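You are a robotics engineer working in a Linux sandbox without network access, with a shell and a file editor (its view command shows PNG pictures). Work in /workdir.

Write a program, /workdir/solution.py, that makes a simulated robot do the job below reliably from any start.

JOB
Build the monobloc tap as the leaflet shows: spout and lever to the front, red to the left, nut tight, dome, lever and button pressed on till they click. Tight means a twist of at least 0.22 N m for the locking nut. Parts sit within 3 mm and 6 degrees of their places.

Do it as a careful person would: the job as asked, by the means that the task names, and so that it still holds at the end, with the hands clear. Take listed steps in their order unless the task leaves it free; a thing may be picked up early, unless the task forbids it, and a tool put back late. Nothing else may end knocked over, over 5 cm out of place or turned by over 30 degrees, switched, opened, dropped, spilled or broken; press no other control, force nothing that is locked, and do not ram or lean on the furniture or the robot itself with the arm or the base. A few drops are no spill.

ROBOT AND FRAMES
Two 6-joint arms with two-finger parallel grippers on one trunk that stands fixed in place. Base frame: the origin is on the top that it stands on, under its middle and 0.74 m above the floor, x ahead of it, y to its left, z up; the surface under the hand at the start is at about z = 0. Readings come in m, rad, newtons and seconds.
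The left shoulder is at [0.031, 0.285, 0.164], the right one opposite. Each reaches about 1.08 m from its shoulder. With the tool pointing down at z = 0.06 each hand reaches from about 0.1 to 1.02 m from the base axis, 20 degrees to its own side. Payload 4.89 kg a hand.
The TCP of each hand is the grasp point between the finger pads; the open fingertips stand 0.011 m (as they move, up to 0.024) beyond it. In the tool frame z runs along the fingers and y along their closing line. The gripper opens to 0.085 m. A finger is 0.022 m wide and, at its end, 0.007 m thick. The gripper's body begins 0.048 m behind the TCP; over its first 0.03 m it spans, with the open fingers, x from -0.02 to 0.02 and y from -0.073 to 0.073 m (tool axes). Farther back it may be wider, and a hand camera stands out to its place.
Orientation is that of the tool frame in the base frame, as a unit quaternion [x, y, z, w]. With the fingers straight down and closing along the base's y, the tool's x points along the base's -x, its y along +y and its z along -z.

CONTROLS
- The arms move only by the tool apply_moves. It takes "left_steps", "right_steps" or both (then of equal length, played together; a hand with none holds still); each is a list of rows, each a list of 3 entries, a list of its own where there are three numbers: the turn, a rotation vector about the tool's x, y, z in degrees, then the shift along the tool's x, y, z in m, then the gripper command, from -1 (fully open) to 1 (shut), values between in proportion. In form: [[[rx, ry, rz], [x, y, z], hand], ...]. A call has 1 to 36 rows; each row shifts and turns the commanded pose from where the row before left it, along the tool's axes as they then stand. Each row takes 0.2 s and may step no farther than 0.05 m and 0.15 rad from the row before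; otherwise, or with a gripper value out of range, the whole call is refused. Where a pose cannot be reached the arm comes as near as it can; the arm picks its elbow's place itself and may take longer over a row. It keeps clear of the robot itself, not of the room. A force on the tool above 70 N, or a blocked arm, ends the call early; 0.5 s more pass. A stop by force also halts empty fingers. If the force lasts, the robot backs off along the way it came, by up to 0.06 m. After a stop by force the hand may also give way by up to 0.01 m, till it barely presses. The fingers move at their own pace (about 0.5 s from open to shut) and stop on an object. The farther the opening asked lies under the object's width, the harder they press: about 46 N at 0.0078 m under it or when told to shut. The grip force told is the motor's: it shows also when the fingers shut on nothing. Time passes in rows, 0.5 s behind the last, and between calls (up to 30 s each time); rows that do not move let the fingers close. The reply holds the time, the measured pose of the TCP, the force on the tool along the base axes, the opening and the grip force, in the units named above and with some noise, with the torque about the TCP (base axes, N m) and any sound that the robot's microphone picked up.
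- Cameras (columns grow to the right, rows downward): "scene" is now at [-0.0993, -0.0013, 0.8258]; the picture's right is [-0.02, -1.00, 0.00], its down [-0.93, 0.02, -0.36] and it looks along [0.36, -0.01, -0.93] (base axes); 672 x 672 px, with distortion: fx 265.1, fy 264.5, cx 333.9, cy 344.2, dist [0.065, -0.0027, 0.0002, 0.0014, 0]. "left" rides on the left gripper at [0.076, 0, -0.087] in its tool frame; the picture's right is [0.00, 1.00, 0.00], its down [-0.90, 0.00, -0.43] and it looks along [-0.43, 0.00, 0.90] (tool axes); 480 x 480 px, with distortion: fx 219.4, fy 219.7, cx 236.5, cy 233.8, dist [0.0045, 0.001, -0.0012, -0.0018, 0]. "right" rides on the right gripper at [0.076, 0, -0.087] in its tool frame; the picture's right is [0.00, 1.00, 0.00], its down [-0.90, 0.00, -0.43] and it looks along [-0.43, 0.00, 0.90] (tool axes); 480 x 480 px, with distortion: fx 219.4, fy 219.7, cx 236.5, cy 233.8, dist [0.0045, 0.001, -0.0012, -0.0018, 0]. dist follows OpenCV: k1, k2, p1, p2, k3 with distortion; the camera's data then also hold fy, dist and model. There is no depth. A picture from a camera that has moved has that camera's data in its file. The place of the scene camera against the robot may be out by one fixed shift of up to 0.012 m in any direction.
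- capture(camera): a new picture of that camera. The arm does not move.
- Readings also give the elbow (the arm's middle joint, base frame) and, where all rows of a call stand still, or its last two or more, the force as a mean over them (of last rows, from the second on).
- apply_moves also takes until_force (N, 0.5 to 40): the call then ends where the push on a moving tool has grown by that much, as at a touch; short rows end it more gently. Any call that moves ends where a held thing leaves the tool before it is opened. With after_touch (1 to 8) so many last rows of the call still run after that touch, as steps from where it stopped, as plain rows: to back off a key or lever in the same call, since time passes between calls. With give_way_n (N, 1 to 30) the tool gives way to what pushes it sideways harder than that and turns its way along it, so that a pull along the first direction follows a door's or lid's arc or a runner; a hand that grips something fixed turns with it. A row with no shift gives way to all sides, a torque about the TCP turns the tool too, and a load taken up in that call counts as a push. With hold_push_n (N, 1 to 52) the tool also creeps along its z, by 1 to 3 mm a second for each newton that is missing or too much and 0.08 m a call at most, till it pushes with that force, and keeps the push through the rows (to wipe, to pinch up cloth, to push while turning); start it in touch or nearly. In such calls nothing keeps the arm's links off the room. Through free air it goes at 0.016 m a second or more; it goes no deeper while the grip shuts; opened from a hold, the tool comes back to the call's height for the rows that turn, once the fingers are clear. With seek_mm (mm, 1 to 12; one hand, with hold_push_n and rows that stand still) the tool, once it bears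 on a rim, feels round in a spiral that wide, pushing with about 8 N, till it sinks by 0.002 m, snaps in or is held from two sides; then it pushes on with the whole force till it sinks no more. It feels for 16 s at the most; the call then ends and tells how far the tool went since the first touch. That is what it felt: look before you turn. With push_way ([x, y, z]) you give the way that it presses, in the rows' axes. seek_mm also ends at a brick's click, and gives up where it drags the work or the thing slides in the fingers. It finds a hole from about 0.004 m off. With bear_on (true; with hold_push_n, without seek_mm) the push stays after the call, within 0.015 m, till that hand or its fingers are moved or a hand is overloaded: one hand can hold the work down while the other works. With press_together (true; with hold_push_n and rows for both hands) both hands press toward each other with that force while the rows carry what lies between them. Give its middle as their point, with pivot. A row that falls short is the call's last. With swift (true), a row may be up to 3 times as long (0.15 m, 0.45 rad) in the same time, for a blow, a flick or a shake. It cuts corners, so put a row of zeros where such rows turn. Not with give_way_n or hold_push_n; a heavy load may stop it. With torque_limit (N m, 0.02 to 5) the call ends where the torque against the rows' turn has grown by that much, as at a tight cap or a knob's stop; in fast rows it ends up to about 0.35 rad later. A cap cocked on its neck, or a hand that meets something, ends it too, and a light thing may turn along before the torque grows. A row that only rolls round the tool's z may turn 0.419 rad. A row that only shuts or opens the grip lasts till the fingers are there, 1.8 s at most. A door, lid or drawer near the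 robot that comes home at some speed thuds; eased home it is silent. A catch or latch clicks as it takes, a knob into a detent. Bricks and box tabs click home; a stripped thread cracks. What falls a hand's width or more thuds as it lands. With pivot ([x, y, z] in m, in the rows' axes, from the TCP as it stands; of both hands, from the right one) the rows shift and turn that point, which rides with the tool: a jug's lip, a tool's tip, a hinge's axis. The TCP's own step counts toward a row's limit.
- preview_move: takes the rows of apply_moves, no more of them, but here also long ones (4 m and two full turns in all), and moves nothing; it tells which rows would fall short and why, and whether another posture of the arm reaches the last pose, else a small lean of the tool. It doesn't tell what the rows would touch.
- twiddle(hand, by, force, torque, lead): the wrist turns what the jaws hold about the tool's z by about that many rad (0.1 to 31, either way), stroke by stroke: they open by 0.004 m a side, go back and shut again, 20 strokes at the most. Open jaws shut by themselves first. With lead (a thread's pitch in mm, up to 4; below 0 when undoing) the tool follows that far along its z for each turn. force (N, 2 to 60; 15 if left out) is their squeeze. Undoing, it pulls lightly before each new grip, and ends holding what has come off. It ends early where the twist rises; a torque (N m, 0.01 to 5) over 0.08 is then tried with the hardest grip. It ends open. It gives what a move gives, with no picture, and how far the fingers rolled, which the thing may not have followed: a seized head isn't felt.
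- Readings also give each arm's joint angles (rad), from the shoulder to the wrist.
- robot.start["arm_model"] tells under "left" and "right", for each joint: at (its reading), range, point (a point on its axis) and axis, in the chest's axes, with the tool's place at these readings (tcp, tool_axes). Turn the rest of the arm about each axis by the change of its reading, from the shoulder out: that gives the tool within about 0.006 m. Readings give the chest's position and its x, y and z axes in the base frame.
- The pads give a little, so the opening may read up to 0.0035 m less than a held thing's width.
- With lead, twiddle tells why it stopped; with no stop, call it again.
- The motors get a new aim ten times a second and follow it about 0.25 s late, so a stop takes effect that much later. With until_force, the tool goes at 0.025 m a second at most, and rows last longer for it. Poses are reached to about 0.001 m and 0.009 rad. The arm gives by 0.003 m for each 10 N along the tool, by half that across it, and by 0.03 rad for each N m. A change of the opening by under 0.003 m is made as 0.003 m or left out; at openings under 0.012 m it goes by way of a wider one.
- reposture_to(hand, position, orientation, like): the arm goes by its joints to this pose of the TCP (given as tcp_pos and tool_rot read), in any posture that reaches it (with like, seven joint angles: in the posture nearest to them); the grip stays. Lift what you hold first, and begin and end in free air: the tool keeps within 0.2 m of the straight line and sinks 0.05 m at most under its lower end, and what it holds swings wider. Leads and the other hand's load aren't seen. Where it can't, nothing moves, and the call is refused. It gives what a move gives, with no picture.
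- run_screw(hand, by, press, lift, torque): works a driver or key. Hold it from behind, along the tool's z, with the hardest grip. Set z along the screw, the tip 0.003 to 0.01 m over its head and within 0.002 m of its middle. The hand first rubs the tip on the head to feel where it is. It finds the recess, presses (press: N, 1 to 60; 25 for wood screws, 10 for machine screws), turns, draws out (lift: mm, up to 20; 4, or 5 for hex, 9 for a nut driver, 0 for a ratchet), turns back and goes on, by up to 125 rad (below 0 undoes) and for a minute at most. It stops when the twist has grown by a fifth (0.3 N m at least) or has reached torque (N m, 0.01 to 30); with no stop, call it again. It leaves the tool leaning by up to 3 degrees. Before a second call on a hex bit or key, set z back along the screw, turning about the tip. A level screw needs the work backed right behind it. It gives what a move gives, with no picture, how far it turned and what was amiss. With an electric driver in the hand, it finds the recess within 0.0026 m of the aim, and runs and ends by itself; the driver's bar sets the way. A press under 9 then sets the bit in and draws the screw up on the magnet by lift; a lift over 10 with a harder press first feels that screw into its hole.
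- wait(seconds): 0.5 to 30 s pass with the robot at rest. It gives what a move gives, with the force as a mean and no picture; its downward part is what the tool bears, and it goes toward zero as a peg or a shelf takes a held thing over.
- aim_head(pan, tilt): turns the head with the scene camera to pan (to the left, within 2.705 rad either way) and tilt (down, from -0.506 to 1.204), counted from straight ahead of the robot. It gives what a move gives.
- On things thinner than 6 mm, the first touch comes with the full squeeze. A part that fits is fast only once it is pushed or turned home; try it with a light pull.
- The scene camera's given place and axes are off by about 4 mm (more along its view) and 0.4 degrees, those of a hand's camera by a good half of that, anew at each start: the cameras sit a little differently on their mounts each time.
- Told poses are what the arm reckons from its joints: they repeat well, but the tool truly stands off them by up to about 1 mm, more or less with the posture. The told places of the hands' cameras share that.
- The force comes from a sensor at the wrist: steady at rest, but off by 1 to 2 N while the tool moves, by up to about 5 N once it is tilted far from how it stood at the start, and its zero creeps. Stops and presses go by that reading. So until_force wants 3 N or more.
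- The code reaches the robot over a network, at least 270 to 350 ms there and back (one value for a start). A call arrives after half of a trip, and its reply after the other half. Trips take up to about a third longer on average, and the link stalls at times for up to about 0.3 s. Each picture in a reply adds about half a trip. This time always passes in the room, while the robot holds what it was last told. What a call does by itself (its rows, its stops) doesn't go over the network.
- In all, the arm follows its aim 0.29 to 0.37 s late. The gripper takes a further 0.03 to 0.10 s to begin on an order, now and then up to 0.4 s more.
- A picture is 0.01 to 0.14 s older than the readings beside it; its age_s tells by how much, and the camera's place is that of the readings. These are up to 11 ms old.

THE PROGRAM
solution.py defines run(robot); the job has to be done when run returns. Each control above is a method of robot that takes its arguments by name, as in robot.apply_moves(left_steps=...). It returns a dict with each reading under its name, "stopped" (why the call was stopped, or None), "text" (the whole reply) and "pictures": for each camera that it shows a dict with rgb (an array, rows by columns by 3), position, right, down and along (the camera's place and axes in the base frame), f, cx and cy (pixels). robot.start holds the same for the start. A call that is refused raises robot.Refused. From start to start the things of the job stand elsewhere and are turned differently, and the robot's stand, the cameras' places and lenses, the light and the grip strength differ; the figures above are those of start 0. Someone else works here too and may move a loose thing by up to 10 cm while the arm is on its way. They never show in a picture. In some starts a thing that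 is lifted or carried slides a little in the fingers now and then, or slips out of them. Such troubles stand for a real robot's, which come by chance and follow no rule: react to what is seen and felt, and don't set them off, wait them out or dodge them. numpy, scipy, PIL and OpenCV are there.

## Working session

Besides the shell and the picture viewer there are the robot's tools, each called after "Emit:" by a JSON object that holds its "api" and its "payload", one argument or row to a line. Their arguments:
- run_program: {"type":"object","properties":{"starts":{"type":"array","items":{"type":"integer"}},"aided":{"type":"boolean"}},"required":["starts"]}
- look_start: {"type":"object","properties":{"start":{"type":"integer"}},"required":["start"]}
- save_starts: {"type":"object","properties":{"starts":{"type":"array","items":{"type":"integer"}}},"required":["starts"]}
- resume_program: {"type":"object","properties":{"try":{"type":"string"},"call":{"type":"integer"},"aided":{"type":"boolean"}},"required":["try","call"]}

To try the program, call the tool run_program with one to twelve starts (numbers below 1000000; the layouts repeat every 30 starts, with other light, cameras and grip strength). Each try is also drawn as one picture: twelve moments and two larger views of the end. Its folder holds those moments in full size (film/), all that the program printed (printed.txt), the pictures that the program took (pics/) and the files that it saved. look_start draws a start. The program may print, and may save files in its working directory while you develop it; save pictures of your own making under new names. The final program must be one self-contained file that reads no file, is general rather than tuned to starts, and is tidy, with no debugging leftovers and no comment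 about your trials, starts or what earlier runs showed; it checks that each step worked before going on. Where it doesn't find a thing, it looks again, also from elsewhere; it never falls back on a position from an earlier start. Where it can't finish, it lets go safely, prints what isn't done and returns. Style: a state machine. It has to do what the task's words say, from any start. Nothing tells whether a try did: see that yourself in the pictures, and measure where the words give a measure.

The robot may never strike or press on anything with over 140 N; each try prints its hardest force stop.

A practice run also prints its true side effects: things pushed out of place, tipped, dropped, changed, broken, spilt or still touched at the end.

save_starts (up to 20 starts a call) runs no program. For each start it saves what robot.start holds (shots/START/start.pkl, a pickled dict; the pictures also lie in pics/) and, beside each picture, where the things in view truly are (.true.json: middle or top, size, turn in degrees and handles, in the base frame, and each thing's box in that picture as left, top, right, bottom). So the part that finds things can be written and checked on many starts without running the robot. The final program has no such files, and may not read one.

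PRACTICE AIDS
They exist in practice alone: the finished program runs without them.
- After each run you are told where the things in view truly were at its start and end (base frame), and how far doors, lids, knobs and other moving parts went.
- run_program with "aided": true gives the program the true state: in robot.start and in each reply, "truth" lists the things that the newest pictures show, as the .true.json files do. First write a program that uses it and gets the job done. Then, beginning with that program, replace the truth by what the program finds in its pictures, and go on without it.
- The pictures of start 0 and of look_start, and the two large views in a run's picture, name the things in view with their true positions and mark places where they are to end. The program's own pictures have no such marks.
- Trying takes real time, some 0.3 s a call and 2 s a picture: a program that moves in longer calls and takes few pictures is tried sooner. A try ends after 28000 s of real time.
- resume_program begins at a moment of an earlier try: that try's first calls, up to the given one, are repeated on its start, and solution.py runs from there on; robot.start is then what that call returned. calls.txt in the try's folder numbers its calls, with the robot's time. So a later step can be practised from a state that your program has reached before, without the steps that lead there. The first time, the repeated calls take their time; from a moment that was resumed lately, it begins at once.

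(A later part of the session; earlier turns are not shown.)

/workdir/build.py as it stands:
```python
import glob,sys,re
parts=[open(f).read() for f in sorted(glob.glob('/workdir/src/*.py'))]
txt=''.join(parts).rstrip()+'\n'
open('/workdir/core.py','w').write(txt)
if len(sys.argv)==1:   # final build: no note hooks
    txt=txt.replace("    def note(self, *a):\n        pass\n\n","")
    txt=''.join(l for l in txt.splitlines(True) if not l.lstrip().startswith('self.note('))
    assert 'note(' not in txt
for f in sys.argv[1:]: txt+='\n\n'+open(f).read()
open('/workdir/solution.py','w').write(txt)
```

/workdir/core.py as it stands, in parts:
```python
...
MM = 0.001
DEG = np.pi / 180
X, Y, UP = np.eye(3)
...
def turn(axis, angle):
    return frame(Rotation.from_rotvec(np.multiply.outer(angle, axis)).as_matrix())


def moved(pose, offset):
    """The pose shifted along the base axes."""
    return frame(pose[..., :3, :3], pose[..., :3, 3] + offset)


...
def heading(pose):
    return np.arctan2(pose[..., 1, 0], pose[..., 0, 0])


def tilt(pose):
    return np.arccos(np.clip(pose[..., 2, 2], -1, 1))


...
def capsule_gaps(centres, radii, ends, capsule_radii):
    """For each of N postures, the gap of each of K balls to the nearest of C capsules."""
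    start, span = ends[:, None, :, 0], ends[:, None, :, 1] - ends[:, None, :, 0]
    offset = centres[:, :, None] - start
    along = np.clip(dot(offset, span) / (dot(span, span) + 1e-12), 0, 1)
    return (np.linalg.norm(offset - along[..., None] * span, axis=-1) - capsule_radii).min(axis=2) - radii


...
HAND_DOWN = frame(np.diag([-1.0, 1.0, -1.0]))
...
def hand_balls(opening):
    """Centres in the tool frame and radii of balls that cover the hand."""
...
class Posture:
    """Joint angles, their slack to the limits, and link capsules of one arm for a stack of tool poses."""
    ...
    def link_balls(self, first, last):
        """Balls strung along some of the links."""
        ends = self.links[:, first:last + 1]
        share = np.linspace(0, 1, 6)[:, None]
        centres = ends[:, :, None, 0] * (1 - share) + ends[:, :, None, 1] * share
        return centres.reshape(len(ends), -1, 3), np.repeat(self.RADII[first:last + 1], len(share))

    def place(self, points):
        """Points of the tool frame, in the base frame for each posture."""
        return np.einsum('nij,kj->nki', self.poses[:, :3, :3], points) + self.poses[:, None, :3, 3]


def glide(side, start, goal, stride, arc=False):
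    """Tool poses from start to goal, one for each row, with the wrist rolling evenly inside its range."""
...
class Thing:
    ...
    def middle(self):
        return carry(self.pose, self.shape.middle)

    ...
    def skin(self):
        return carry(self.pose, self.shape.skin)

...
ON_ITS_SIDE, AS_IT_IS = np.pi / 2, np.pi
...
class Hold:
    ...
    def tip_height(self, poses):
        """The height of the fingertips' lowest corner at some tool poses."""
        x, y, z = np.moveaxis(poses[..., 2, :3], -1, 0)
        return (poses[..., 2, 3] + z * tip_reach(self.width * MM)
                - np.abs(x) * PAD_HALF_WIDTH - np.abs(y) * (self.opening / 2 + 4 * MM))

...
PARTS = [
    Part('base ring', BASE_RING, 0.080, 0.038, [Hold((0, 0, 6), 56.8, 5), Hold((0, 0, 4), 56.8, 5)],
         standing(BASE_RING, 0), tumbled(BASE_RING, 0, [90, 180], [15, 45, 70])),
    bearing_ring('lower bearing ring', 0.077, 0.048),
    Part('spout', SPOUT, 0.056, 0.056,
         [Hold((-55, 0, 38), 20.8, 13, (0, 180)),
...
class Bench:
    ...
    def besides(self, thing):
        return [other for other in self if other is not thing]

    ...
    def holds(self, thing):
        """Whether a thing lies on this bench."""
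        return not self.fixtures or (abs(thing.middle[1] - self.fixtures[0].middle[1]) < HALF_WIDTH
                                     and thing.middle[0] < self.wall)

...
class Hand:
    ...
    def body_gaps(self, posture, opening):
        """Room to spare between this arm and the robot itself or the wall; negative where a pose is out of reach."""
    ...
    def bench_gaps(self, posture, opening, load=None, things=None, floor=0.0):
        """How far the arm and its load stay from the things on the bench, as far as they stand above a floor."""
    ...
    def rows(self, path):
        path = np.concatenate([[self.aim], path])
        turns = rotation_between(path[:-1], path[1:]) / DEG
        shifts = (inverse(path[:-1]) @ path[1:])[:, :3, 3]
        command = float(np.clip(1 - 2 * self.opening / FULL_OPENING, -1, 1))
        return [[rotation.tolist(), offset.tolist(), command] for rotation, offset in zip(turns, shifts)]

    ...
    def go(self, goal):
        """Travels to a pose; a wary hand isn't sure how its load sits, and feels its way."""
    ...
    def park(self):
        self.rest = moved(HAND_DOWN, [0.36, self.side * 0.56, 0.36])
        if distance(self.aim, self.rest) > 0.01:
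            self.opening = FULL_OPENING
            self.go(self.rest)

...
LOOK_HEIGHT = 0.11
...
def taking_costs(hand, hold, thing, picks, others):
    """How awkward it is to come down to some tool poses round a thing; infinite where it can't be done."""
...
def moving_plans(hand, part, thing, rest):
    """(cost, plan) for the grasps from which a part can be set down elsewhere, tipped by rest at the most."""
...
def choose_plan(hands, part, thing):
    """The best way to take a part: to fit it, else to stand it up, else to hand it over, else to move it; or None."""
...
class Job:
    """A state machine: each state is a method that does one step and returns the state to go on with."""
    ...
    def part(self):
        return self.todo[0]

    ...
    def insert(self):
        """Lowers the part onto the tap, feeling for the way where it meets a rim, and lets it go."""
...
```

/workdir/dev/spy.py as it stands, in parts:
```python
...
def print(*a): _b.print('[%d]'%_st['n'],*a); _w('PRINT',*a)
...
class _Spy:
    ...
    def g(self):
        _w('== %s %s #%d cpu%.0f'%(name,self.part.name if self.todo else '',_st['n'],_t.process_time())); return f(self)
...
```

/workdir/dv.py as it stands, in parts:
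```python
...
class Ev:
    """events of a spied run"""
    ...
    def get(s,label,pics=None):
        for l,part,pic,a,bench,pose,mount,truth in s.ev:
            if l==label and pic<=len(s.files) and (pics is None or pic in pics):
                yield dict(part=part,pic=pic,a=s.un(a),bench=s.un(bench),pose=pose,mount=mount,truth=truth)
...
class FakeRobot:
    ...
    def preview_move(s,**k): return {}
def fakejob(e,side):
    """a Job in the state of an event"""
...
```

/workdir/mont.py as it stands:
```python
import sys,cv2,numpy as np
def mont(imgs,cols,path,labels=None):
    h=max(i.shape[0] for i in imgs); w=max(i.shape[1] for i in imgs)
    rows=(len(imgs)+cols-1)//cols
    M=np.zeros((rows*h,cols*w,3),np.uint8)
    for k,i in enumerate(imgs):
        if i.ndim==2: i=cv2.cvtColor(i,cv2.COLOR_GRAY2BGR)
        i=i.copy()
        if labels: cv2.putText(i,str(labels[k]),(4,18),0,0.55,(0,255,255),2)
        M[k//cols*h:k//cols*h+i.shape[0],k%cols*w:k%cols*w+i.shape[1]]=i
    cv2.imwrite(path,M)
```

```bash
cd /workdir && cat dv.py dev/todd.py; grep -h "button" runs/031_start120/log.txt | grep SCAN | head -2 | cut -c1-600
```

```text
import json,glob,os,pickle,time,sys
from core import *
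from mont import mont
exec(open("/workdir/dev/collect.py").read().split("def look_pose")[0])
def loadpic(f):
    f=f.replace('.png',''); d=json.load(open(f+'.json')); d['rgb']=cv2.imread(f+'.png')[...,::-1]; return d
def loadrun(run):
    """list of (label, cam, picture dict, width)"""
    fs=[f for f in sorted(glob.glob(run+'/pics/*.png')) if '/000_' not in f]
    src=run+'/log.txt' if os.path.exists(run+'/log.txt') else run+'/printed.txt'
    L=[l.split() for l in open(src) if l.startswith('PIC')]
    assert len(fs)==len(L),(len(fs),len(L))
    return [(l[1],l[2],loadpic(f),float(l[3]) if l[2]!='scene' else None) for f,l in zip(fs,L)]
def crop(v,thing,size=300,pad=1.25,draw=True,others=(),half=None):
    c=v.pixels(thing.middle); h=half or pad*thing.shape.radius/np.linalg.norm(thing.middle-v.eye)*v.focus[0]; k=size/2/h
    M=np.array([[k,0,size/2-k*c[0]],[0,k,size/2-k*c[1]]])
    im=cv2.warpAffine(np.clip(v.rgb*(0.6+0.4*v.clear[...,None])*1.15,0,255)[...,::-1].astype(np.uint8),M,(size,size),flags=cv2.INTER_CUBIC)
    if draw:
        p,_,_=v.outline(thing,others)
        if len(p):
            for q in v.pixels(carry(thing.pose,p))@M[:,:2].T+M[:,2]: cv2.circle(im,(int(q[0]*16),int(q[1]*16)),14,(255,0,255),-1,cv2.LINE_AA,4)
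    return im
FLAT=np.array([0.01,0.01,0,0,0,0.1]); MOUNT=np.array([2*MM]*3+[0.25*DEG]*3)
def calib(run,block=None):
    block=block or BLOCK
    P=loadrun(run); tap=np.array([float(x) for x in [l for l in open(run+'/log.txt' if os.path.exists(run+'/log.txt') else run+'/printed.txt') if l.startswith('TAP')][0][4:].strip('[] \n').split()]); out={}
    for cam in('left','right'):
        V=[View(p,opening=w) for l,c,p,w in P if l=='block' and c==cam]
        b=Thing(block,frame(origin=tap))
        b=max([fit(Thing(block,moved(b.pose,[dx,dy,0])),V,FLAT,reach=10) for dx in(-.008,.008) for dy in (-.008,.008)],key=lambda t:edge_score(t,V))
        b=fit(b,V,FLAT,reach=5,mount_leeway=MOUNT); b=fit(b,V,FLAT,reach=2,mount_leeway=MOUNT)
        out[cam]=(inverse(V[0].told)@V[0].pose,b,V)
    return P,out
def closeups(D,name):
    """(run, truth, [views])"""
    for run,d in D.items():
        for t in d['things']:
            if t['name']!=name: continue
            V=[View(p,d['mount'][c],w) for l,c,p,w in d['P'] if l==name.replace(' ','_')]
            c=np.array(t['centre']); V=[v for v in V if np.linalg.norm(v.pixels(c)-[240,180])<80]
            if V: yield run,t,V
def objs(d):
    out=[('block',Thing(BLOCK,d['block']))]+[(k,Thing(SH[k],p)) for k,p in d['objs'][1:]]
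    return out+[(t['name'],Thing(SH[t['name']],tpose(t))) for t in d['things'] if t['name'] in('leaflet','mixer tap carton')]
def views(d,pred=lambda l:True):
    return [(l,View(p,d['mount'].get(c,np.eye(4)),w)) for l,c,p,w in d['P'] if pred(l)]
SH['block']=BLOCK
class Ev:
    """events of a spied run"""
    def __init__(s,run):
        s.run='/workdir/runs/'+run; s.ev=pickle.load(open(s.run+'/events.pkl','rb'))
        s.files=sorted([f for f in glob.glob(s.run+'/pics/*.png') if '/000_' not in f],key=lambda f:int(os.path.basename(f).split('_')[0]))
    def un(s,x):
        if isinstance(x,tuple) and x and isinstance(x[0],str) and x[0]=='thing': return Thing(SH[x[1]],x[2],x[3],x[4])
        if isinstance(x,tuple) and x and isinstance(x[0],str) and x[0]=='view':
            v=View(loadpic(s.files[x[1]-1]),opening=x[3]); v.pose=x[2]; v.n=x[1]; v.op=x[3]; return v
        if isinstance(x,list): return [s.un(y) for y in x]
        return x
    def get(s,label,pics=None):
        for l,part,pic,a,bench,pose,mount,truth in s.ev:
            if l==label and pic<=len(s.files) and (pics is None or pic in pics):
                yield dict(part=part,pic=pic,a=s.un(a),bench=s.un(bench),pose=pose,mount=mount,truth=truth)
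def trues(e,shape): return [t for t in e['truth'] if SH.get(t['name']) is shape]
def takeview(E_,e,op):
    if len(e['a'])>2: return e['a'][2]
    p=loadpic(E_.files[e['pic']-1]); v=View(p,e['mount'],op); v.n=e['pic']; return v
def truething(e,shape,near,like=None):
    t=min(trues(e,shape),key=lambda t:np.linalg.norm(np.array(t['centre'])-near),default=None); return t
class FakeRobot:
    def __init__(s,st): s.start=st
    def preview_move(s,**k): return {}
def fakejob(e,side):
    """a Job in the state of an event"""
    job=Job(FakeRobot(pickle.load(open('/workdir/shots/0/start.pkl','rb'))))
    B=e['bench']; job.bench.fixtures=[o for o in B if o.shape in(BLOCK,LEAFLET,CARTON,REST)]
    n=[p.name for p in PARTS].index(e['part']); rest=[o for o in B if o not in job.bench.fixtures]
    job.bench.built,job.bench.loose,job.todo=rest[:n],rest[n:],PARTS[n:]
    for h in job.hands:
        h.tap=B[0].pose; h.rest=h.aim=h.pose=moved(HAND_DOWN,[0.36,h.side*0.56,0.36])
    job.hand=job.hands[side!='l']; job.hand.aim=job.hand.pose=e['pose']; job.hand.mount=e['mount']
    return job
import sys; sys.path.insert(0,'/workdir')
from dv import *
D=pickle.load(open('set2.pkl','rb')); rng=np.random.default_rng(int(sys.argv[1]))
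CASES={'base ring':[dict(pitch=180),dict(pitch=90)],'spout':[dict(roll=180,pitch=-13),dict(roll=90,spin=6),dict(roll=-90,spin=-6)],'cartridge':[dict(pitch=90)],'locking nut':[dict(pitch=180),dict(pitch=124)],'dome':[dict(pitch=180),dict(pitch=90)],'lever':[dict(pitch=176),dict(roll=90,spin=8),dict(roll=-90,spin=-8),dict(pitch=-24)],'button':[dict(pitch=180),dict(pitch=90)]}
NONES=[]; NM={v:k for k,v in SH.items()}
only=sys.argv[2:]
for run,d in list(D.items()):
    st=pickle.load(open('shots/%s/start.pkl'%run.split('start')[1],'rb'))
    job=Job(FakeRobot(st)); O=objs(d)
    job.bench.fixtures=[o for k,o in O if o.shape in(BLOCK,LEAFLET,CARTON,REST)]
    job.bench.loose=[o for k,o in O if o.shape not in(BLOCK,LEAFLET,CARTON,REST)]
    def home():
        for h in job.hands:
            h.tap=d['block']; h.rest=h.aim=h.pose=moved(HAND_DOWN,[0.36,h.side*0.56,0.36]); h.load=None
    s=run[9:]
    while job.todo:
        part=job.part; t=job.target; near=t.middle if t else np.array([.3,0,0])
        if t: job.bench.loose.remove(t)
        for case in CASES.get(part.name,[]) if not only or only==['flip'] or part.name.split()[-1] in only else []:
            if only==['flip'] and case.get('pitch',0)<170 and part.name!='cartridge': continue
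            home(); tree=cKDTree(np.vstack([o.skin for o in job.bench]))
            while 1:
                u=rng.uniform(); c=near*u+d['block'][:3,3]*(1-u)+rng.normal(0,.05,3); c[2]=0
                th=Thing(part.shape,moved(turn(UP,rng.uniform(0,6.3))@lying(part.shape,**case).pose,c),False)
                th.pose=moved(th.pose,(c-th.middle)*[1,1,0])
                if tree.query(th.skin)[0].min()>.004 and abs(th.middle-d['block'][:3,3])[:2].max()>.08: break
            job.bench.loose.append(th); t0=time.time(); p=choose_plan(job.hands,part,th); job.bench.loose.remove(th)
            r='NONE(%d,%d)'%tuple(c[:2]/MM)
            if not p: NONES.append((run,part.name,th.pose,[(NM[o.shape],o.pose) for o in job.bench])); pickle.dump(NONES,open('/tmp/nones%s.pkl'%sys.argv[1],'wb'))
            if p:
                h=p.hand; h.aim=h.pose=moved(th.pose@p.grasp,UP*.02); h.load=Thing(part.shape,inverse(p.grasp)); h.width=p.hold.width*MM
                r='fit' if p.spin is not None else next(('set%.0f'%(x/DEG) for x in part.set_down_tilts if set_down_pose(h,part,p.hold,p.grasp,x,c) is not None),None)
                if r is None:
                    q=taking_over(h,part,p.hold,p.grasp); m=q and meeting_pose(h,p.grasp,q)
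                    if q is None:
                        pose=set_down_pose(h,part,p.hold,p.grasp,AS_IT_IS,c); r='asis'+('-nospot' if pose is None else '')
                    elif m is None: r='NOMEET'
                    else:
                        h.aim=h.pose=h.ready; assert h.route(m@p.grasp) is not None; h.aim=h.pose=m@p.grasp; o=h.other; o.width=q.hold.opening; o.aim=o.ready
                        with o.minding(h): ok=o.route(m@q.grasp@shift(z=-STANDOFF)) is not None
                        o.aim=o.pose=m@q.grasp; h.aim=h.pose=h.pose@shift(z=-STANDOFF); h.load=None
                        with h.minding(o): ok2=h.route(h.ready) is not None
                        o.load=Thing(part.shape,inverse(q.grasp)); ok2&=o.route(o.ready) is not None; o.aim=o.pose=o.ready; sp=set_down_pose(o,part,q.hold,q.grasp,0,m[:3,3]*[1,1,0])
                        r='over'+('' if ok else '-NOCOME')+('' if ok2 else '-NOLEAVE')+('' if sp is not None and o.route(moved(sp,UP*.02)) is not None else '-NOSET')
                r+='/%.0f'%(180-tilt(th.pose@p.grasp)/DEG)
            s+=' | %s%s %s %.0fs'%(part.name.split()[-1][:4],list(case.values())[0],r,time.time()-t0)
        job.bench.built.append(Thing(part.shape,moved(d['block'],UP*part.seat))); job.todo.pop(0)
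    print(s,flush=True)
SCAN [pic1 pic2 pic3 pic4] [ring(163.6 188.1 4.0 y-0.2 t0.0 m0.89) base(321.8 320.2 5.0 y-0.3 t0.0 m0.80) ring(136.5 90.6 3.9 y-0.4 t0.0 m0.66) spout(329.6 -343.3 53.4 y-0.7 t0.0 m0.57) nut(337.0 74.4 13.0 y0.2 t0.0 m0.65) lever(454.9 -456.8 17.9 y23.0 t0.0 m0.52) button(171.8 -375.4 4.5 y27.1 t0.0 m0.51) dome(493.1 192.8 17.3 y6.9 t0.0 m0.49) cartridge(207.3 -150.7 32.7 y94.7 t0.0 m0.48)] 6.3000 TRUE(322 320 5 y148 t0)
SCAN [pic11] [ring(163.6 188.1 4.0 y-0.2 t0.0 m0.89) base(322.5 320.4 5.0 y-0.5 t0.0 m0.68) ring(136.5 90.6 3.9 y-0.4 t0.0 m0.66) spout(329.6 -343.3 53.4 y-0.7 t0.0 m0.57) nut(337.0 74.4 13.0 y0.2 t0.0 m0.65) lever(454.9 -456.8 17.9 y23.0 t0.0 m0.52) button(171.8 -375.4 4.5 y27.1 t0.0 m0.51) dome(493.1 192.8 17.3 y6.9 t0.0 m0.49) cartridge(207.3 -150.7 32.7 y94.7 t0.0 m0.48)] 0.0000 TRUE(322 320 5 y148 t0)
```

```bash
cd /workdir && python3 build.py dev/spy.py && cat > dev/tnear.py <<'E'
import sys; sys.path.insert(0,'/workdir')
from dv import *
import core
E_=Ev('031_start120'); e=[x for x in E_.get('scan',[57])][0]
job=fakejob(e,'r'); th=job.target; part=job.part
print(th.middle)
for hand in job.hands:
    hold=part.holds[0]
    for hold in part.holds:
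        grasps,costs=hold.grasps(range(-180,180,10),(0,-4,4,-7.5,7.5),(hold.depth,hold.depth/2+1,3))
        picks=th.pose@grasps; floor=th.skin[:,2].min()
        k1=(picks[:,2,2]<-.4)&(hold.tip_height(picks)>floor+.3*MM)
        k2=k1&(Posture(hand.side,picks).slack>0)
        print(hand.name,'tip ok',k1.sum(),'slack ok',k2.sum())
        if not k2.any(): continue
        P=picks[k2]
        way=Posture(hand.side,np.concatenate([moved(P,UP*h) for h in (0,.02,.05,LOOK_HEIGHT)]))
        b=hand.body_gaps(way,hold.opening).reshape(4,-1)
        best=np.argsort(-b.min(axis=0))[:6]
        for i in best: print('  lean %.0f'%(180-tilt(P[i])/DEG),(b[:,i]/MM).round(1),'slack',way.slack.reshape(4,-1)[:,i].round(3),'tc',taking_costs(hand,hold,th,P[i:i+1],job.bench.besides(th)))
    print(hand.name,[len(moving_plans(hand,part,th,r)) for r in (*part.set_down_tilts,AS_IT_IS)])
print(choose_plan(job.hands,part,th))
E
./py dev/tnear.py; grep -n "preview_move" runs/031_start120/calls.txt | sed -n 1,200p | tail -30 | cut -c1-200 | head -12
```

```text
[ 0.17292355 -0.3761459   0.00450947]
left tip ok 1752 slack ok 1489
  lean 30 [-62.6 -67.6 -63.5 -65.8] slack [ 0.021 -0.15  -0.15  -0.15 ] tc [inf]
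  lean 50 [-27.1 -33.1 -38.4 -70.2] slack [ 0.129  0.087 -0.029 -0.15 ] tc [inf]
  lean 50 [-58.  -58.3 -49.1 -70.2] slack [ 0.129  0.087 -0.029 -0.15 ] tc [inf]
  lean 50 [-27.3 -33.4 -38.4 -70.4] slack [ 0.133  0.092 -0.019 -0.15 ] tc [inf]
  lean 50 [-58.3 -58.7 -49.5 -70.4] slack [ 0.133  0.092 -0.019 -0.15 ] tc [inf]
  lean 30 [-60.3 -65.1 -61.1 -70.5] slack [ 0.343  0.31   0.246 -0.027] tc [inf]
left tip ok 0 slack ok 0
left [0, 0, 0, 0, 0]
right tip ok 1752 slack ok 216
  lean 60 [6.7 6.7 9.5 8.7] slack [0.336 0.351 0.379 0.455] tc [inf]
  lean 60 [6.2 6.2 9.1 8.4] slack [0.335 0.349 0.377 0.454] tc [inf]
  lean 60 [4.9 4.9 7.6 7.4] slack [0.331 0.345 0.373 0.449] tc [inf]
  lean 50 [4.4 4.4 7.1 4.9] slack [0.079 0.079 0.079 0.079] tc [inf]
  lean 50 [4.4 4.4 7.1 4.9] slack [0.247 0.268 0.307 0.403] tc [inf]
  lean 60 [ 4.4  4.4  7.3 14.2] slack [0.328 0.343 0.371 0.447] tc [inf]
right tip ok 0 slack ok 0
right [0, 0, 0, 0, 0]
None
290:290 903.4 s preview_move
291:291 903.8 s preview_move
292:292 904.1 s preview_move
293:293 904.5 s preview_move
296:296 912.4 s preview_move
297:297 912.8 s preview_move
303:303 930.3 s preview_move
304:304 930.6 s preview_move
307:307 932.9 s preview_move
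308:308 933.3 s preview_move
314:314 950.5 s preview_move
315:315 950.9 s preview_move
```

```bash
cd /workdir && cat > dev/tnear.py <<'E'
import sys; sys.path.insert(0,'/workdir')
from dv import *
E_=Ev('031_start120'); e=[x for x in E_.get('scan',[57])][0]
job=fakejob(e,'r'); th=job.target; part=job.part
hand=job.hands[1]; hold=part.holds[0]
for o in job.bench.fixtures: print(o.middle.round(3),heading(o.pose)/DEG)
grasps,costs=hold.grasps(range(-180,180,10),(0,-4,4,-7.5,7.5),(hold.depth,hold.depth/2+1,3))
picks=th.pose@grasps; floor=th.skin[:,2].min()
k=(picks[:,2,2]<-.4)&(hold.tip_height(picks)>floor+.3*MM)&(Posture(hand.side,picks).slack>0)
P=picks[k]; others=job.bench.besides(th)
way=Posture(hand.side,np.concatenate([moved(P,UP*h) for h in (0,.02,.05,LOOK_HEIGHT)]))
body,room,own=(g.reshape(4,-1).min(axis=0) for g in (hand.body_gaps(way,hold.opening),hand.bench_gaps(way,hold.opening,things=others,floor=floor),hand.bench_gaps(way,hold.opening,things=[th],floor=floor)))
closing=hand.bench_gaps(Posture(hand.side,P),(hold.width+7)*MM,things=[th],floor=floor)
fl=hand.bench_gaps(way,hold.opening,things=[],floor=floor).reshape(4,-1).min(axis=0)
sc=np.minimum(body,room-3*MM)
for i in np.argsort(-sc)[:30]:
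    z=P[i,:3,2]; print('lean %.0f toward %.0f'%(180-tilt(P[i])/DEG,np.arctan2(z[1],z[0])/DEG),'cam',(P[i,:3,0]).round(2),'body %.1f room %.1f floor %.1f own %.1f closing %.1f'%tuple(x[i]/MM for x in(body,room,fl,own,closing)),Posture(hand.side,P[i]).joints.round(2))
E
./py dev/tnear.py; ls runs/031_start120/pics | sed -n 55,66p
```

```text
[ 0.38  -0.135  0.066] -0.1466944449135588
[ 0.572 -0.108  0.133] 8.014848314418408
[ 0.65  -0.568  0.035] -3.131844183373291
[ 0.325 -0.344  0.03 ] -0.5893225389704063
lean 30 toward -148 cam [ 0.73  0.46 -0.5 ] body -0.5 room 9.0 floor 26.8 own 7.1 closing 3.6 [[-0.1  -0.37  2.75  1.95  1.88  2.55]]
lean 40 toward -148 cam [-0.65 -0.41  0.64] body 0.1 room 0.4 floor 26.2 own 6.9 closing 3.4 [[-0.01 -0.16  2.66  1.88  1.93 -0.46]]
lean 40 toward -148 cam [ 0.65  0.41 -0.64] body 0.1 room 0.4 floor 26.2 own 6.9 closing 3.4 [[-0.01 -0.16  2.66  1.88  1.93  2.68]]
lean 40 toward -148 cam [-0.65 -0.41  0.64] body -0.2 room 0.1 floor 25.8 own 6.9 closing 3.3 [[-0.01 -0.16  2.66  1.88  1.93 -0.46]]
lean 40 toward -148 cam [ 0.65  0.41 -0.64] body -0.2 room 0.1 floor 25.8 own 6.9 closing 3.3 [[-0.01 -0.16  2.66  1.88  1.93  2.68]]
lean 40 toward -163 cam [ 0.73  0.22 -0.64] body 0.3 room -0.2 floor 26.2 own 6.8 closing 3.3 [[-0.16 -0.16  2.65  1.84  1.86  2.78]]
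lean 40 toward -163 cam [-0.73 -0.22  0.64] body -0.4 room -0.2 floor 26.2 own 6.8 closing 3.3 [[-0.16 -0.16  2.65  1.84  1.86 -0.36]]
lean 30 toward -133 cam [ 0.59  0.63 -0.5 ] body -3.2 room 6.4 floor 26.8 own 7.1 closing 3.6 [[ 0.02 -0.39  2.77  2.    1.94  2.41]]
lean 40 toward -163 cam [-0.73 -0.22  0.64] body -0.7 room -0.5 floor 25.8 own 6.8 closing 3.4 [[-0.16 -0.16  2.65  1.84  1.86 -0.36]]
lean 40 toward -163 cam [ 0.73  0.22 -0.64] body 0.2 room -0.5 floor 25.8 own 6.8 closing 3.4 [[-0.16 -0.16  2.65  1.84  1.86  2.78]]
lean 30 toward -163 cam [ 0.83  0.25 -0.5 ] body -3.6 room 8.0 floor 26.8 own 7.1 closing 3.6 [[-0.23 -0.37  2.74  1.9   1.83  2.67]]
lean 30 toward -148 cam [ 0.73  0.46 -0.5 ] body -3.7 room 9.5 floor 28.5 own 6.9 closing 3.4 [[-0.11 -0.39  2.75  1.93  1.89  2.54]]
lean 40 toward -148 cam [ 0.65  0.41 -0.64] body -1.2 room -0.9 floor 24.7 own 6.8 closing 3.4 [[-0.02 -0.16  2.66  1.89  1.93  2.68]]
lean 40 toward -148 cam [-0.65 -0.41  0.64] body -1.2 room -1.0 floor 24.7 own 6.8 closing 3.4 [[-0.02 -0.16  2.66  1.89  1.93 -0.46]]
lean 30 toward -148 cam [ 0.73  0.46 -0.5 ] body -4.0 room 9.1 floor 28.1 own 6.9 closing 3.3 [[-0.11 -0.39  2.75  1.93  1.89  2.54]]
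lean 40 toward -133 cam [ 0.52  0.56 -0.64] body -4.5 room 0.1 floor 26.2 own 6.8 closing 3.3 [[ 0.13 -0.17  2.68  1.93  2.    2.57]]
lean 40 toward -133 cam [-0.52 -0.56  0.64] body -4.5 room 0.1 floor 26.2 own 6.8 closing 3.3 [[ 0.13 -0.17  2.68  1.93  2.   -0.57]]
lean 40 toward -163 cam [-0.73 -0.22  0.64] body -1.6 room -1.5 floor 24.7 own 6.8 closing 3.4 [[-0.16 -0.16  2.65  1.85  1.86 -0.36]]
lean 40 toward -163 cam [ 0.73  0.22 -0.64] body -0.3 room -1.5 floor 24.7 own 6.8 closing 3.4 [[-0.16 -0.16  2.65  1.85  1.86  2.78]]
lean 40 toward -133 cam [-0.52 -0.56  0.64] body -4.8 room -0.3 floor 25.8 own 6.8 closing 3.4 [[ 0.13 -0.17  2.68  1.94  2.   -0.57]]
lean 40 toward -133 cam [ 0.52  0.56 -0.64] body -4.8 room -0.3 floor 25.8 own 6.8 closing 3.4 [[ 0.13 -0.17  2.68  1.94  2.    2.57]]
lean 30 toward -148 cam [ 0.73  0.46 -0.5 ] body -4.8 room 7.8 floor 26.8 own 6.8 closing 3.4 [[-0.11 -0.39  2.75  1.94  1.89  2.54]]
lean 40 toward -133 cam [-0.52 -0.56  0.64] body -5.7 room -1.6 floor 24.7 own 6.9 closing 3.4 [[ 0.12 -0.17  2.69  1.94  2.   -0.57]]
lean 40 toward -133 cam [ 0.52  0.56 -0.64] body -5.7 room -1.6 floor 24.7 own 6.9 closing 3.4 [[ 0.12 -0.17  2.69  1.94  2.    2.57]]
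lean 30 toward -133 cam [ 0.59  0.63 -0.5 ] body -6.1 room 8.8 floor 28.5 own 6.8 closing 3.3 [[ 0.01 -0.41  2.77  1.98  1.94  2.4 ]]
lean 30 toward -133 cam [ 0.59  0.63 -0.5 ] body -6.3 room 8.4 floor 28.1 own 6.8 closing 3.4 [[ 0.01 -0.41  2.77  1.99  1.94  2.4 ]]
lean 30 toward -163 cam [ 0.83  0.25 -0.5 ] body -7.0 room 10.8 floor 28.5 own 6.8 closing 3.3 [[-0.24 -0.4   2.74  1.88  1.83  2.66]]
lean 30 toward -133 cam [ 0.59  0.63 -0.5 ] body -7.0 room 7.4 floor 26.8 own 6.8 closing 3.3 [[ 0.   -0.41  2.78  1.99  1.94  2.4 ]]
lean 30 toward -163 cam [ 0.83  0.25 -0.5 ] body -7.3 room 10.5 floor 28.1 own 6.8 closing 3.3 [[-0.24 -0.4   2.74  1.88  1.83  2.66]]
lean 30 toward -163 cam [ 0.83  0.25 -0.5 ] body -8.1 room 9.7 floor 26.8 own 6.8 closing 3.4 [[-0.24 -0.39  2.74  1.89  1.83  2.66]]
110_right.json
110_right.png
114_right.json
114_right.png
119_right.json
119_right.png
121_right.json
121_right.png
124_right.json
124_right.png
132_right.json
132_right.png
```

```bash
cd /workdir && cat > dev/probe.py <<'E'
# practice only: asks the robot which near-base poses it can reach
def _parts(h,posture,opening):
    points, radii = hand_balls(opening)
    hand, wrist = (posture.place(points), radii), posture.link_balls(6, 8)
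    a=[capsule_gaps(*hand, posture.links[:, k:k+1], Posture.RADII[k:k+1]).min() for k in range(6)]
    b=[capsule_gaps(*wrist, posture.links[:, k:k+1], Posture.RADII[k:k+1]).min() for k in range(4)]
    return 'hand '+' '.join('%.0f'%(x/MM) for x in a)+' wrist '+' '.join('%.0f'%(x/MM) for x in b)
def run(robot):
    import pickle
    job=Job(robot); out=open('log.txt','w'); R=[]
    for h in job.hands: h.park()
    h=job.hands[1]; h.opening=.032
    h.go(moved(HAND_DOWN,[.33,-.33,.2]))
    hold=PARTS[-1].holds[0]
    for spot in ([.174,-.374,0],[.155,-.38,0]):
      for lean in (15,20,25,30,35,45):
        for toward in (-120,-135,-150,-165,-180):
            for cam in (0,180):
                T=turn(UP,(toward+180)*DEG)@turn(Y,lean*DEG)@turn(UP,cam*DEG)@HAND_DOWN
                tip=np.array(spot)+[0,0,.005]; T=moved(T,tip-T[:3,2]*.0243+UP*.011*np.sin(lean*DEG)*0.5)
                P=Posture(h.side,T)
                if P.slack[0]<-0.25: continue
                path=np.concatenate([glide(h.side,h.aim,moved(T,UP*.11),.04),glide(h.side,moved(T,UP*.11),T,.02)])
                if len(path)>36: path=path[np.unique(np.linspace(0,len(path)-1,36).astype(int))]
                r=robot.preview_move(right_steps=h.rows(path)); bad=r.get('right hand would fall short')
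                g=h.body_gaps(Posture(h.side,path),.032)
                print(spot[0],lean,toward,cam,'body %.0f/%.0f'%(g[-1]/MM,g.min()/MM),'slack %.2f'%P.slack[0],_parts(h,P,.032),P.joints[0].round(2),'OK' if not bad else 'SHORT %d '%len(path)+str(bad)[:330],file=out,flush=True)
E
python3 build.py dev/probe.py
```

```text
(no output)
```

Emit:
{"api": "run_program", "payload": {
  "starts": [0],
  "aided": true
}}

```text
start 0: the program ran to its end; ended at 53 s after 123 calls; force stops 0; side effects: none; picture: runs/032_start0/film.png
truly, at the start (base frame, m): chrome base ring middle [0.322, 0.32, 0.005], turned 58.0 degrees; bearing ring middle [0.137, 0.09, 0.004], turned 45.0 degrees; bearing ring middle [0.165, 0.187, 0.004], turned -154.0 degrees; swivel spout middle [0.33, -0.343, 0.056], turned -90.0 degrees; tap cartridge middle [0.208, -0.151, 0.033], turned 4.0 degrees; locking nut middle [0.338, 0.074, 0.013], turned -61.0 degrees; chrome dome middle [0.494, 0.193, 0.018], turned -175.0 degrees; tap lever middle [0.457, -0.457, 0.018], turned -66.0 degrees; red and blue button middle [0.174, -0.374, 0.005], turned -59.0 degrees; leaflet middle [0.599, -0.102, 0.133], turned -82.0 degrees
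truly, at the end (base frame, m): chrome base ring middle [0.322, 0.32, 0.005], turned 58.0 degrees; bearing ring middle [0.137, 0.09, 0.004], turned 45.0 degrees; bearing ring middle [0.165, 0.187, 0.004], turned -154.0 degrees; swivel spout middle [0.33, -0.343, 0.056], turned -90.0 degrees; tap cartridge middle [0.208, -0.151, 0.033], turned 4.0 degrees; locking nut middle [0.338, 0.074, 0.013], turned -61.0 degrees; chrome dome middle [0.494, 0.193, 0.018], turned -175.0 degrees; tap lever middle [0.457, -0.457, 0.018], turned -66.0 degrees; red and blue button middle [0.174, -0.374, 0.005], turned -59.0 degrees; spout rest middle [0.329, -0.343, 0.031], turned -90.0 degrees; leaflet middle [0.599, -0.102, 0.133], turned -82.0 degrees; mixer tap carton middle [0.655, -0.565, 0.035], turned -93.0 degrees
```

```bash
cd /workdir && sed 's/hand \(.*\) wrist/h \1 w/' runs/032_start0/log.txt | awk '$1==0.174' | cut -c1-260 | head -70
```

```text
0.174 15 -120 0 body -48/-50 slack -0.08 h 28 6 1 16 411 76 w 115 -8 10 5 [-0.21 -0.92  2.88  1.88  1.82 -1.24] SHORT 15 row 8, 9, 10, 11, 12, 13, 14, 15 (row 8: the arm would meet the robot's body; short by 0.011 m and 0.07 rad; no clear posture reaches the l
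0.174 15 -120 180 body -48/-50 slack -0.08 h 28 34 1 16 411 84 w 115 -8 10 5 [-0.21 -0.92  2.88  1.88  1.82  1.9 ] SHORT 23 row 15, 16, 17, 18, 19, 20, 21, 22, 23 (row 15: the arm would meet the robot's body; short by 0.008 m and 0.105 rad; no clear posture re
0.174 15 -135 0 body -41/-44 slack -0.06 h 32 -2 -9 16 411 74 w 121 -1 17 12 [-0.26 -0.86  2.86  1.87  1.8  -1.03] SHORT 13 row 6, 7, 8, 9, 10, 11, 12, 13 (row 6: the arm would meet the robot's body; short by 0.005 m and 0.017 rad; no clear posture reaches the
0.174 15 -135 180 body -41/-44 slack -0.06 h 32 33 5 16 411 85 w 121 -1 17 12 [-0.26 -0.86  2.86  1.87  1.8   2.11] SHORT 25 row 16, 17, 18, 19, 20, 21, 22, 23, 24, 25 (row 16: the arm would meet the robot's body; short by 0.004 m and 0.07 rad; no clear postur
0.174 15 -150 0 body -51/-53 slack -0.05 h 31 -7 -21 18 402 76 w 124 5 22 17 [-0.34 -0.84  2.85  1.84  1.77 -0.85] SHORT 11 row 5, 6, 7, 8, 9, 10, 11 (row 5: the arm would meet the robot's body; short by 0.032 m and 0.105 rad; no clear posture reaches the last
0.174 15 -150 180 body -35/-41 slack -0.05 h 37 33 6 18 411 86 w 124 5 22 17 [-0.34 -0.84  2.85  1.84  1.77  2.29] SHORT 27 row 18, 19, 20, 21, 22, 23, 24, 25, 26, 27 (row 18: the arm would meet the robot's body; short by 0.008 m and 0.122 rad; no clear postur
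0.174 15 -165 0 body -64/-66 slack -0.04 h 30 -7 -34 17 392 82 w 124 8 25 20 [-0.44 -0.85  2.84  1.79  1.74 -0.68] SHORT 11 row 5, 6, 7, 8, 9, 10, 11 (row 5: the arm would meet the robot's body; short by 0.032 m and 0.052 rad; no clear posture reaches the last
0.174 15 -165 180 body -32/-39 slack -0.04 h 38 33 -2 20 409 87 w 124 8 25 20 [-0.44 -0.85  2.84  1.79  1.74  2.46] SHORT 29 row 18, 19, 20, 21, 22, 23, 24, 25, 26, 27, 28, 29 (row 18: the arm would meet the robot's body; short by 0.004 m and 0.07 rad; no clea
0.174 15 -180 0 body -77/-80 slack -0.04 h 33 -3 -47 -2 381 89 w 122 9 27 22 [-0.54 -0.88  2.84  1.74  1.71 -0.53] SHORT 11 row 5, 6, 7, 8, 9, 10, 11 (row 5: the arm would meet the robot's body; short by 0.034 m and 0.052 rad; no clear posture reaches the last
0.174 15 -180 180 body -42/-46 slack -0.04 h 33 33 -12 9 408 89 w 122 9 27 22 [-0.54 -0.88  2.84  1.74  1.71  2.61] SHORT 31 row 19, 20, 21, 22, 23, 24, 25, 26, 27, 28, 29, 30, 31 (row 19: the arm would meet the robot's body; short by 0.007 m and 0.122 rad; no
0.174 20 -120 0 body -35/-35 slack -0.05 h 29 14 12 32 413 65 w 121 5 19 15 [-0.06 -0.7   2.85  1.99  1.88 -1.08] SHORT 15 row 9, 10, 11, 12, 13, 14, 15 (row 9: the arm would meet the robot's body; short by 0.009 m and 0.07 rad; no clear posture reaches the la
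0.174 20 -120 180 body -35/-35 slack -0.05 h 29 43 18 32 413 81 w 121 5 19 15 [-0.06 -0.7   2.85  1.99  1.88  2.06] SHORT 23 row 17, 18, 19, 20, 21, 22, 23 (row 17: the arm would meet the robot's body; short by 0.01 m and 0.122 rad; no clear posture reaches th
0.174 20 -135 0 body -28/-28 slack -0.03 h 33 8 2 34 410 67 w 128 15 29 24 [-0.14 -0.66  2.83  1.96  1.85 -0.89] SHORT 13 row 7, 8, 9, 10, 11, 12, 13 (row 7: the arm would meet the robot's body; short by 0.012 m and 0.07 rad; no clear posture reaches the last 
0.174 20 -135 180 body -25/-25 slack -0.03 h 33 44 23 34 412 82 w 128 15 29 24 [-0.14 -0.66  2.83  1.96  1.85  2.25] SHORT 25 row 19, 20, 21, 22, 23, 24, 25 (row 19: the arm would meet the robot's body; short by 0.009 m and 0.122 rad; no clear posture reaches 
0.174 20 -150 0 body -38/-39 slack -0.01 h 38 5 -8 36 402 73 w 134 21 35 30 [-0.24 -0.64  2.81  1.92  1.81 -0.73] SHORT 11 row 5, 6, 7, 8, 9, 10, 11 (row 5: the arm would meet the robot's body; short by 0.017 m and 0.07 rad; no clear posture reaches the last p
0.174 20 -150 180 body -19/-20 slack -0.01 h 38 45 22 36 412 84 w 134 21 35 30 [-0.24 -0.64  2.81  1.92  1.81  2.41] SHORT 27 row 20, 21, 22, 23, 24, 25, 26, 27 (row 20: the arm would meet the robot's body; short by 0.007 m and 0.122 rad; no clear posture reac
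0.174 20 -165 0 body -50/-50 slack -0.00 h 38 5 -20 24 394 81 w 134 24 39 34 [-0.35 -0.64  2.8   1.87  1.77 -0.58] SHORT 11 row 5 (row 5: the arm would meet the robot's body; short by 0.021 m and 0.052 rad; no clear posture reaches the last pose from here; it 
0.174 20 -165 180 body -16/-19 slack -0.00 h 38 45 15 37 411 86 w 134 24 39 34 [-0.35 -0.64  2.8   1.87  1.77  2.56] SHORT 29 row 20, 21, 22, 23, 24, 25, 26, 27, 28, 29 (row 20: the arm would meet the robot's body; short by 0.006 m and 0.105 rad; no clear post
0.174 20 -180 0 body -63/-63 slack -0.00 h 33 8 -33 4 387 88 w 131 24 39 34 [-0.47 -0.67  2.8   1.82  1.73 -0.45] SHORT 11 row 5, 8, 9, 10, 11 (row 5: the arm would meet the robot's body; short by 0.025 m and 0.052 rad; no clear posture reaches the last pose f
0.174 20 -180 180 body -26/-28 slack -0.00 h 33 44 4 24 410 88 w 131 24 39 34 [-0.47 -0.67  2.8   1.82  1.73  2.7 ] SHORT 31 row 20, 21, 22, 23, 24, 25, 26, 27, 28, 29, 30, 31 (row 20: the arm would meet the robot's body; short by 0.004 m and 0.087 rad; no cle
0.174 25 -120 0 body -19/-19 slack -0.02 h 29 23 21 48 412 58 w 129 21 33 28 [ 0.05 -0.53  2.82  2.04  1.93 -0.95] SHORT 15 row 11, 12, 13, 14, 15 (row 11: the arm would meet the robot's body; short by 0.013 m and 0.0 rad; no clear posture reaches the last pos
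0.174 25 -120 180 body -19/-19 slack -0.02 h 29 52 34 48 412 78 w 129 21 33 28 [ 0.05 -0.53  2.82  2.04  1.93  2.19] SHORT 23 row 19, 20, 21, 22, 23 (row 19: the arm would meet the robot's body; short by 0.011 m and 0.0 rad; no clear posture reaches the last p
0.174 25 -135 0 body -17/-17 slack 0.01 h 34 20 13 51 405 63 w 138 33 44 39 [-0.04 -0.49  2.79  1.99  1.89 -0.78] SHORT 13 row 9, 10, 11, 12, 13 (row 9: the arm would meet the robot's body; short by 0.015 m and 0.0 rad; no clear posture reaches the last pose f
0.174 25 -135 180 body -7/-7 slack 0.01 h 34 55 39 51 412 80 w 138 33 44 39 [-0.04 -0.49  2.79  1.99  1.89  2.36] SHORT 25 row 21, 22, 23, 24, 25 (row 21: the arm would meet the robot's body; short by 0.015 m and 0.0 rad; no clear posture reaches the last pose
0.174 25 -150 0 body -25/-25 slack 0.03 h 38 18 5 50 399 71 w 143 40 51 46 [-0.16 -0.48  2.77  1.94  1.84 -0.63] SHORT 12 row 7, 8, 9, 10, 11, 12 (row 7: the arm would meet the robot's body; short by 0.016 m and 0.0 rad; no clear posture reaches the last pose 
0.174 25 -150 180 body 0/-3 slack 0.03 h 38 56 37 53 412 83 w 143 40 51 46 [-0.16 -0.48  2.77  1.94  1.84  2.51] SHORT 27 row 22, 23, 24, 25, 26, 27 (row 22: the arm would meet the robot's body; short by 0.018 m and 0.0 rad; another posture of the arm reaches 
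0.174 25 -165 0 body -35/-35 slack 0.04 h 39 18 -5 32 394 80 w 143 43 55 49 [-0.28 -0.49  2.76  1.9   1.79 -0.5 ] SHORT 11 row 5 (row 5: the arm would meet the robot's body; short by 0.008 m and 0.017 rad; no clear posture reaches the last pose from here; it d
0.174 25 -165 180 body -0/-6 slack 0.04 h 39 56 30 51 412 85 w 143 43 55 49 [-0.28 -0.49  2.76  1.9   1.79  2.64] SHORT 29 row 22, 23, 24, 25, 26, 27, 28, 29 (row 22: the arm would meet the robot's body; short by 0.005 m and 0.087 rad; another posture of the a
0.174 25 -180 0 body -47/-47 slack 0.04 h 34 19 -17 13 388 87 w 140 42 55 49 [-0.42 -0.51  2.76  1.85  1.74 -0.38] SHORT 11 row 5, 9, 10, 11 (row 5: the arm would meet the robot's body; short by 0.015 m and 0.035 rad; no clear posture reaches the last pose fro
0.174 25 -180 180 body -10/-13 slack 0.04 h 34 55 20 38 411 87 w 140 42 55 49 [-0.42 -0.51  2.76  1.85  1.74  2.76] SHORT 31 row 22, 23, 24, 25, 26, 27, 28, 29, 30, 31 (row 22: the arm would meet the robot's body; short by 0.006 m and 0.122 rad; another postur
0.174 30 -120 0 body -0/-0 slack 0.02 h 30 32 31 62 406 52 w 137 40 48 43 [ 0.14 -0.39  2.78  2.04  1.97 -0.83] OK
0.174 30 -120 180 body -0/-0 slack 0.02 h 30 55 48 62 412 76 w 137 40 48 43 [ 0.14 -0.39  2.78  2.04  1.97  2.31] OK
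0.174 30 -135 0 body -5/-5 slack 0.06 h 34 31 25 65 400 60 w 147 52 61 55 [ 0.03 -0.36  2.74  1.99  1.92 -0.68] OK
0.174 30 -135 180 body 4/4 slack 0.06 h 34 59 54 65 412 79 w 147 52 61 55 [ 0.03 -0.36  2.74  1.99  1.92  2.46] OK
0.174 30 -150 0 body -12/-12 slack 0.08 h 39 31 18 58 396 70 w 152 60 69 62 [-0.1  -0.35  2.72  1.94  1.87 -0.55] OK
0.174 30 -150 180 body 9/6 slack 0.08 h 39 64 51 67 412 81 w 152 60 69 62 [-0.1  -0.35  2.72  1.94  1.87  2.59] OK
0.174 30 -165 0 body -21/-21 slack 0.08 h 39 31 9 42 391 80 w 152 63 72 65 [-0.23 -0.35  2.72  1.89  1.81 -0.44] OK
0.174 30 -165 180 body 9/2 slack 0.08 h 39 64 44 65 412 84 w 152 63 72 65 [-0.23 -0.35  2.72  1.89  1.81  2.71] OK
0.174 30 -180 0 body -32/-32 slack 0.08 h 34 31 -2 24 387 87 w 149 61 71 64 [-0.38 -0.38  2.72  1.85  1.76 -0.33] SHORT 11 row 5, 6, 7, 8, 9, 10, 11 (row 5: the arm would meet the robot's body; short by 0.004 m and 0.017 rad; no clear posture reaches the last 
0.174 30 -180 180 body 4/-7 slack 0.08 h 34 59 34 52 411 87 w 149 61 71 64 [-0.38 -0.38  2.72  1.85  1.76  2.81] SHORT 31 row 24, 25, 26, 27, 28, 29, 30, 31 (row 24: the arm would meet the robot's body; short by 0.003 m and 0.07 rad; another posture of the arm
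0.174 35 -120 0 body 0/0 slack 0.07 h 30 42 41 75 399 49 w 147 59 65 59 [ 0.21 -0.27  2.73  2.02  2.01 -0.73] OK
0.174 35 -120 180 body 0/0 slack 0.07 h 30 55 60 75 412 75 w 147 59 65 59 [ 0.21 -0.27  2.73  2.02  2.01  2.41] OK
0.174 35 -135 0 body 5/5 slack 0.10 h 35 43 37 79 395 59 w 156 72 79 71 [ 0.09 -0.24  2.7   1.96  1.95 -0.6 ] OK
0.174 35 -135 180 body 5/5 slack 0.10 h 35 59 67 79 412 77 w 156 72 79 71 [ 0.09 -0.24  2.7   1.96  1.95  2.54] OK
0.174 35 -150 0 body 2/2 slack 0.12 h 40 44 32 68 391 70 w 160 80 87 79 [-0.05 -0.23  2.68  1.91  1.89 -0.48] OK
0.174 35 -150 180 body 10/10 slack 0.12 h 40 64 64 81 411 80 w 160 80 87 79 [-0.05 -0.23  2.68  1.91  1.89  2.66] OK
0.174 35 -165 0 body -7/-7 slack 0.13 h 40 44 23 53 388 81 w 160 83 90 81 [-0.19 -0.24  2.67  1.87  1.83 -0.38] OK
0.174 35 -165 180 body 10/5 slack 0.13 h 40 64 58 77 411 83 w 160 83 90 81 [-0.19 -0.24  2.67  1.87  1.83  2.76] OK
0.174 35 -180 0 body -18/-18 slack 0.13 h 35 43 12 36 385 86 w 157 81 89 80 [-0.35 -0.26  2.67  1.84  1.77 -0.29] OK
0.174 35 -180 180 body 5/-4 slack 0.10 h 35 60 48 65 410 86 w 157 81 89 80 [-0.35 -0.26  2.67  1.84  1.77  2.85] OK
0.174 45 -120 0 body 2/2 slack 0.16 h 32 56 62 99 386 47 w 162 97 101 91 [ 0.32 -0.06  2.64  1.94  2.06 -0.57] OK
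0.174 45 -120 180 body 2/2 slack 0.16 h 32 56 84 99 410 72 w 162 97 101 91 [ 0.32 -0.06  2.64  1.94  2.06  2.58] OK
0.174 45 -135 0 body 6/6 slack 0.20 h 36 60 61 98 383 59 w 171 112 115 103 [ 0.17 -0.04  2.6   1.88  1.99 -0.46] OK
0.174 45 -135 180 body 6/6 slack 0.20 h 36 60 90 103 410 76 w 171 112 115 103 [ 0.17 -0.04  2.6   1.88  1.99  2.68] OK
0.174 45 -150 0 body 11/11 slack 0.22 h 41 65 58 88 381 71 w 175 120 124 111 [ 0.02 -0.03  2.58  1.83  1.92 -0.37] OK
0.174 45 -150 180 body 11/11 slack 0.18 h 41 65 89 105 410 79 w 175 120 124 111 [ 0.02 -0.03  2.58  1.83  1.92  2.77] OK
0.174 45 -165 0 body 12/10 slack 0.22 h 42 65 51 76 379 82 w 175 122 127 113 [-0.14 -0.03  2.58  1.8   1.85 -0.29] OK
0.174 45 -165 180 body 12/10 slack 0.10 h 42 65 84 102 409 82 w 175 122 127 113 [-0.14 -0.03  2.58  1.8   1.85  2.85] OK
0.174 45 -180 0 body 7/1 slack 0.22 h 37 61 41 60 377 85 w 171 119 124 110 [-0.3  -0.05  2.58  1.77  1.78 -0.22] OK
0.174 45 -180 180 body 5/1 slack 0.03 h 37 61 74 90 409 85 w 171 119 124 110 [-0.3  -0.05  2.58  1.77  1.78  2.92] OK
```

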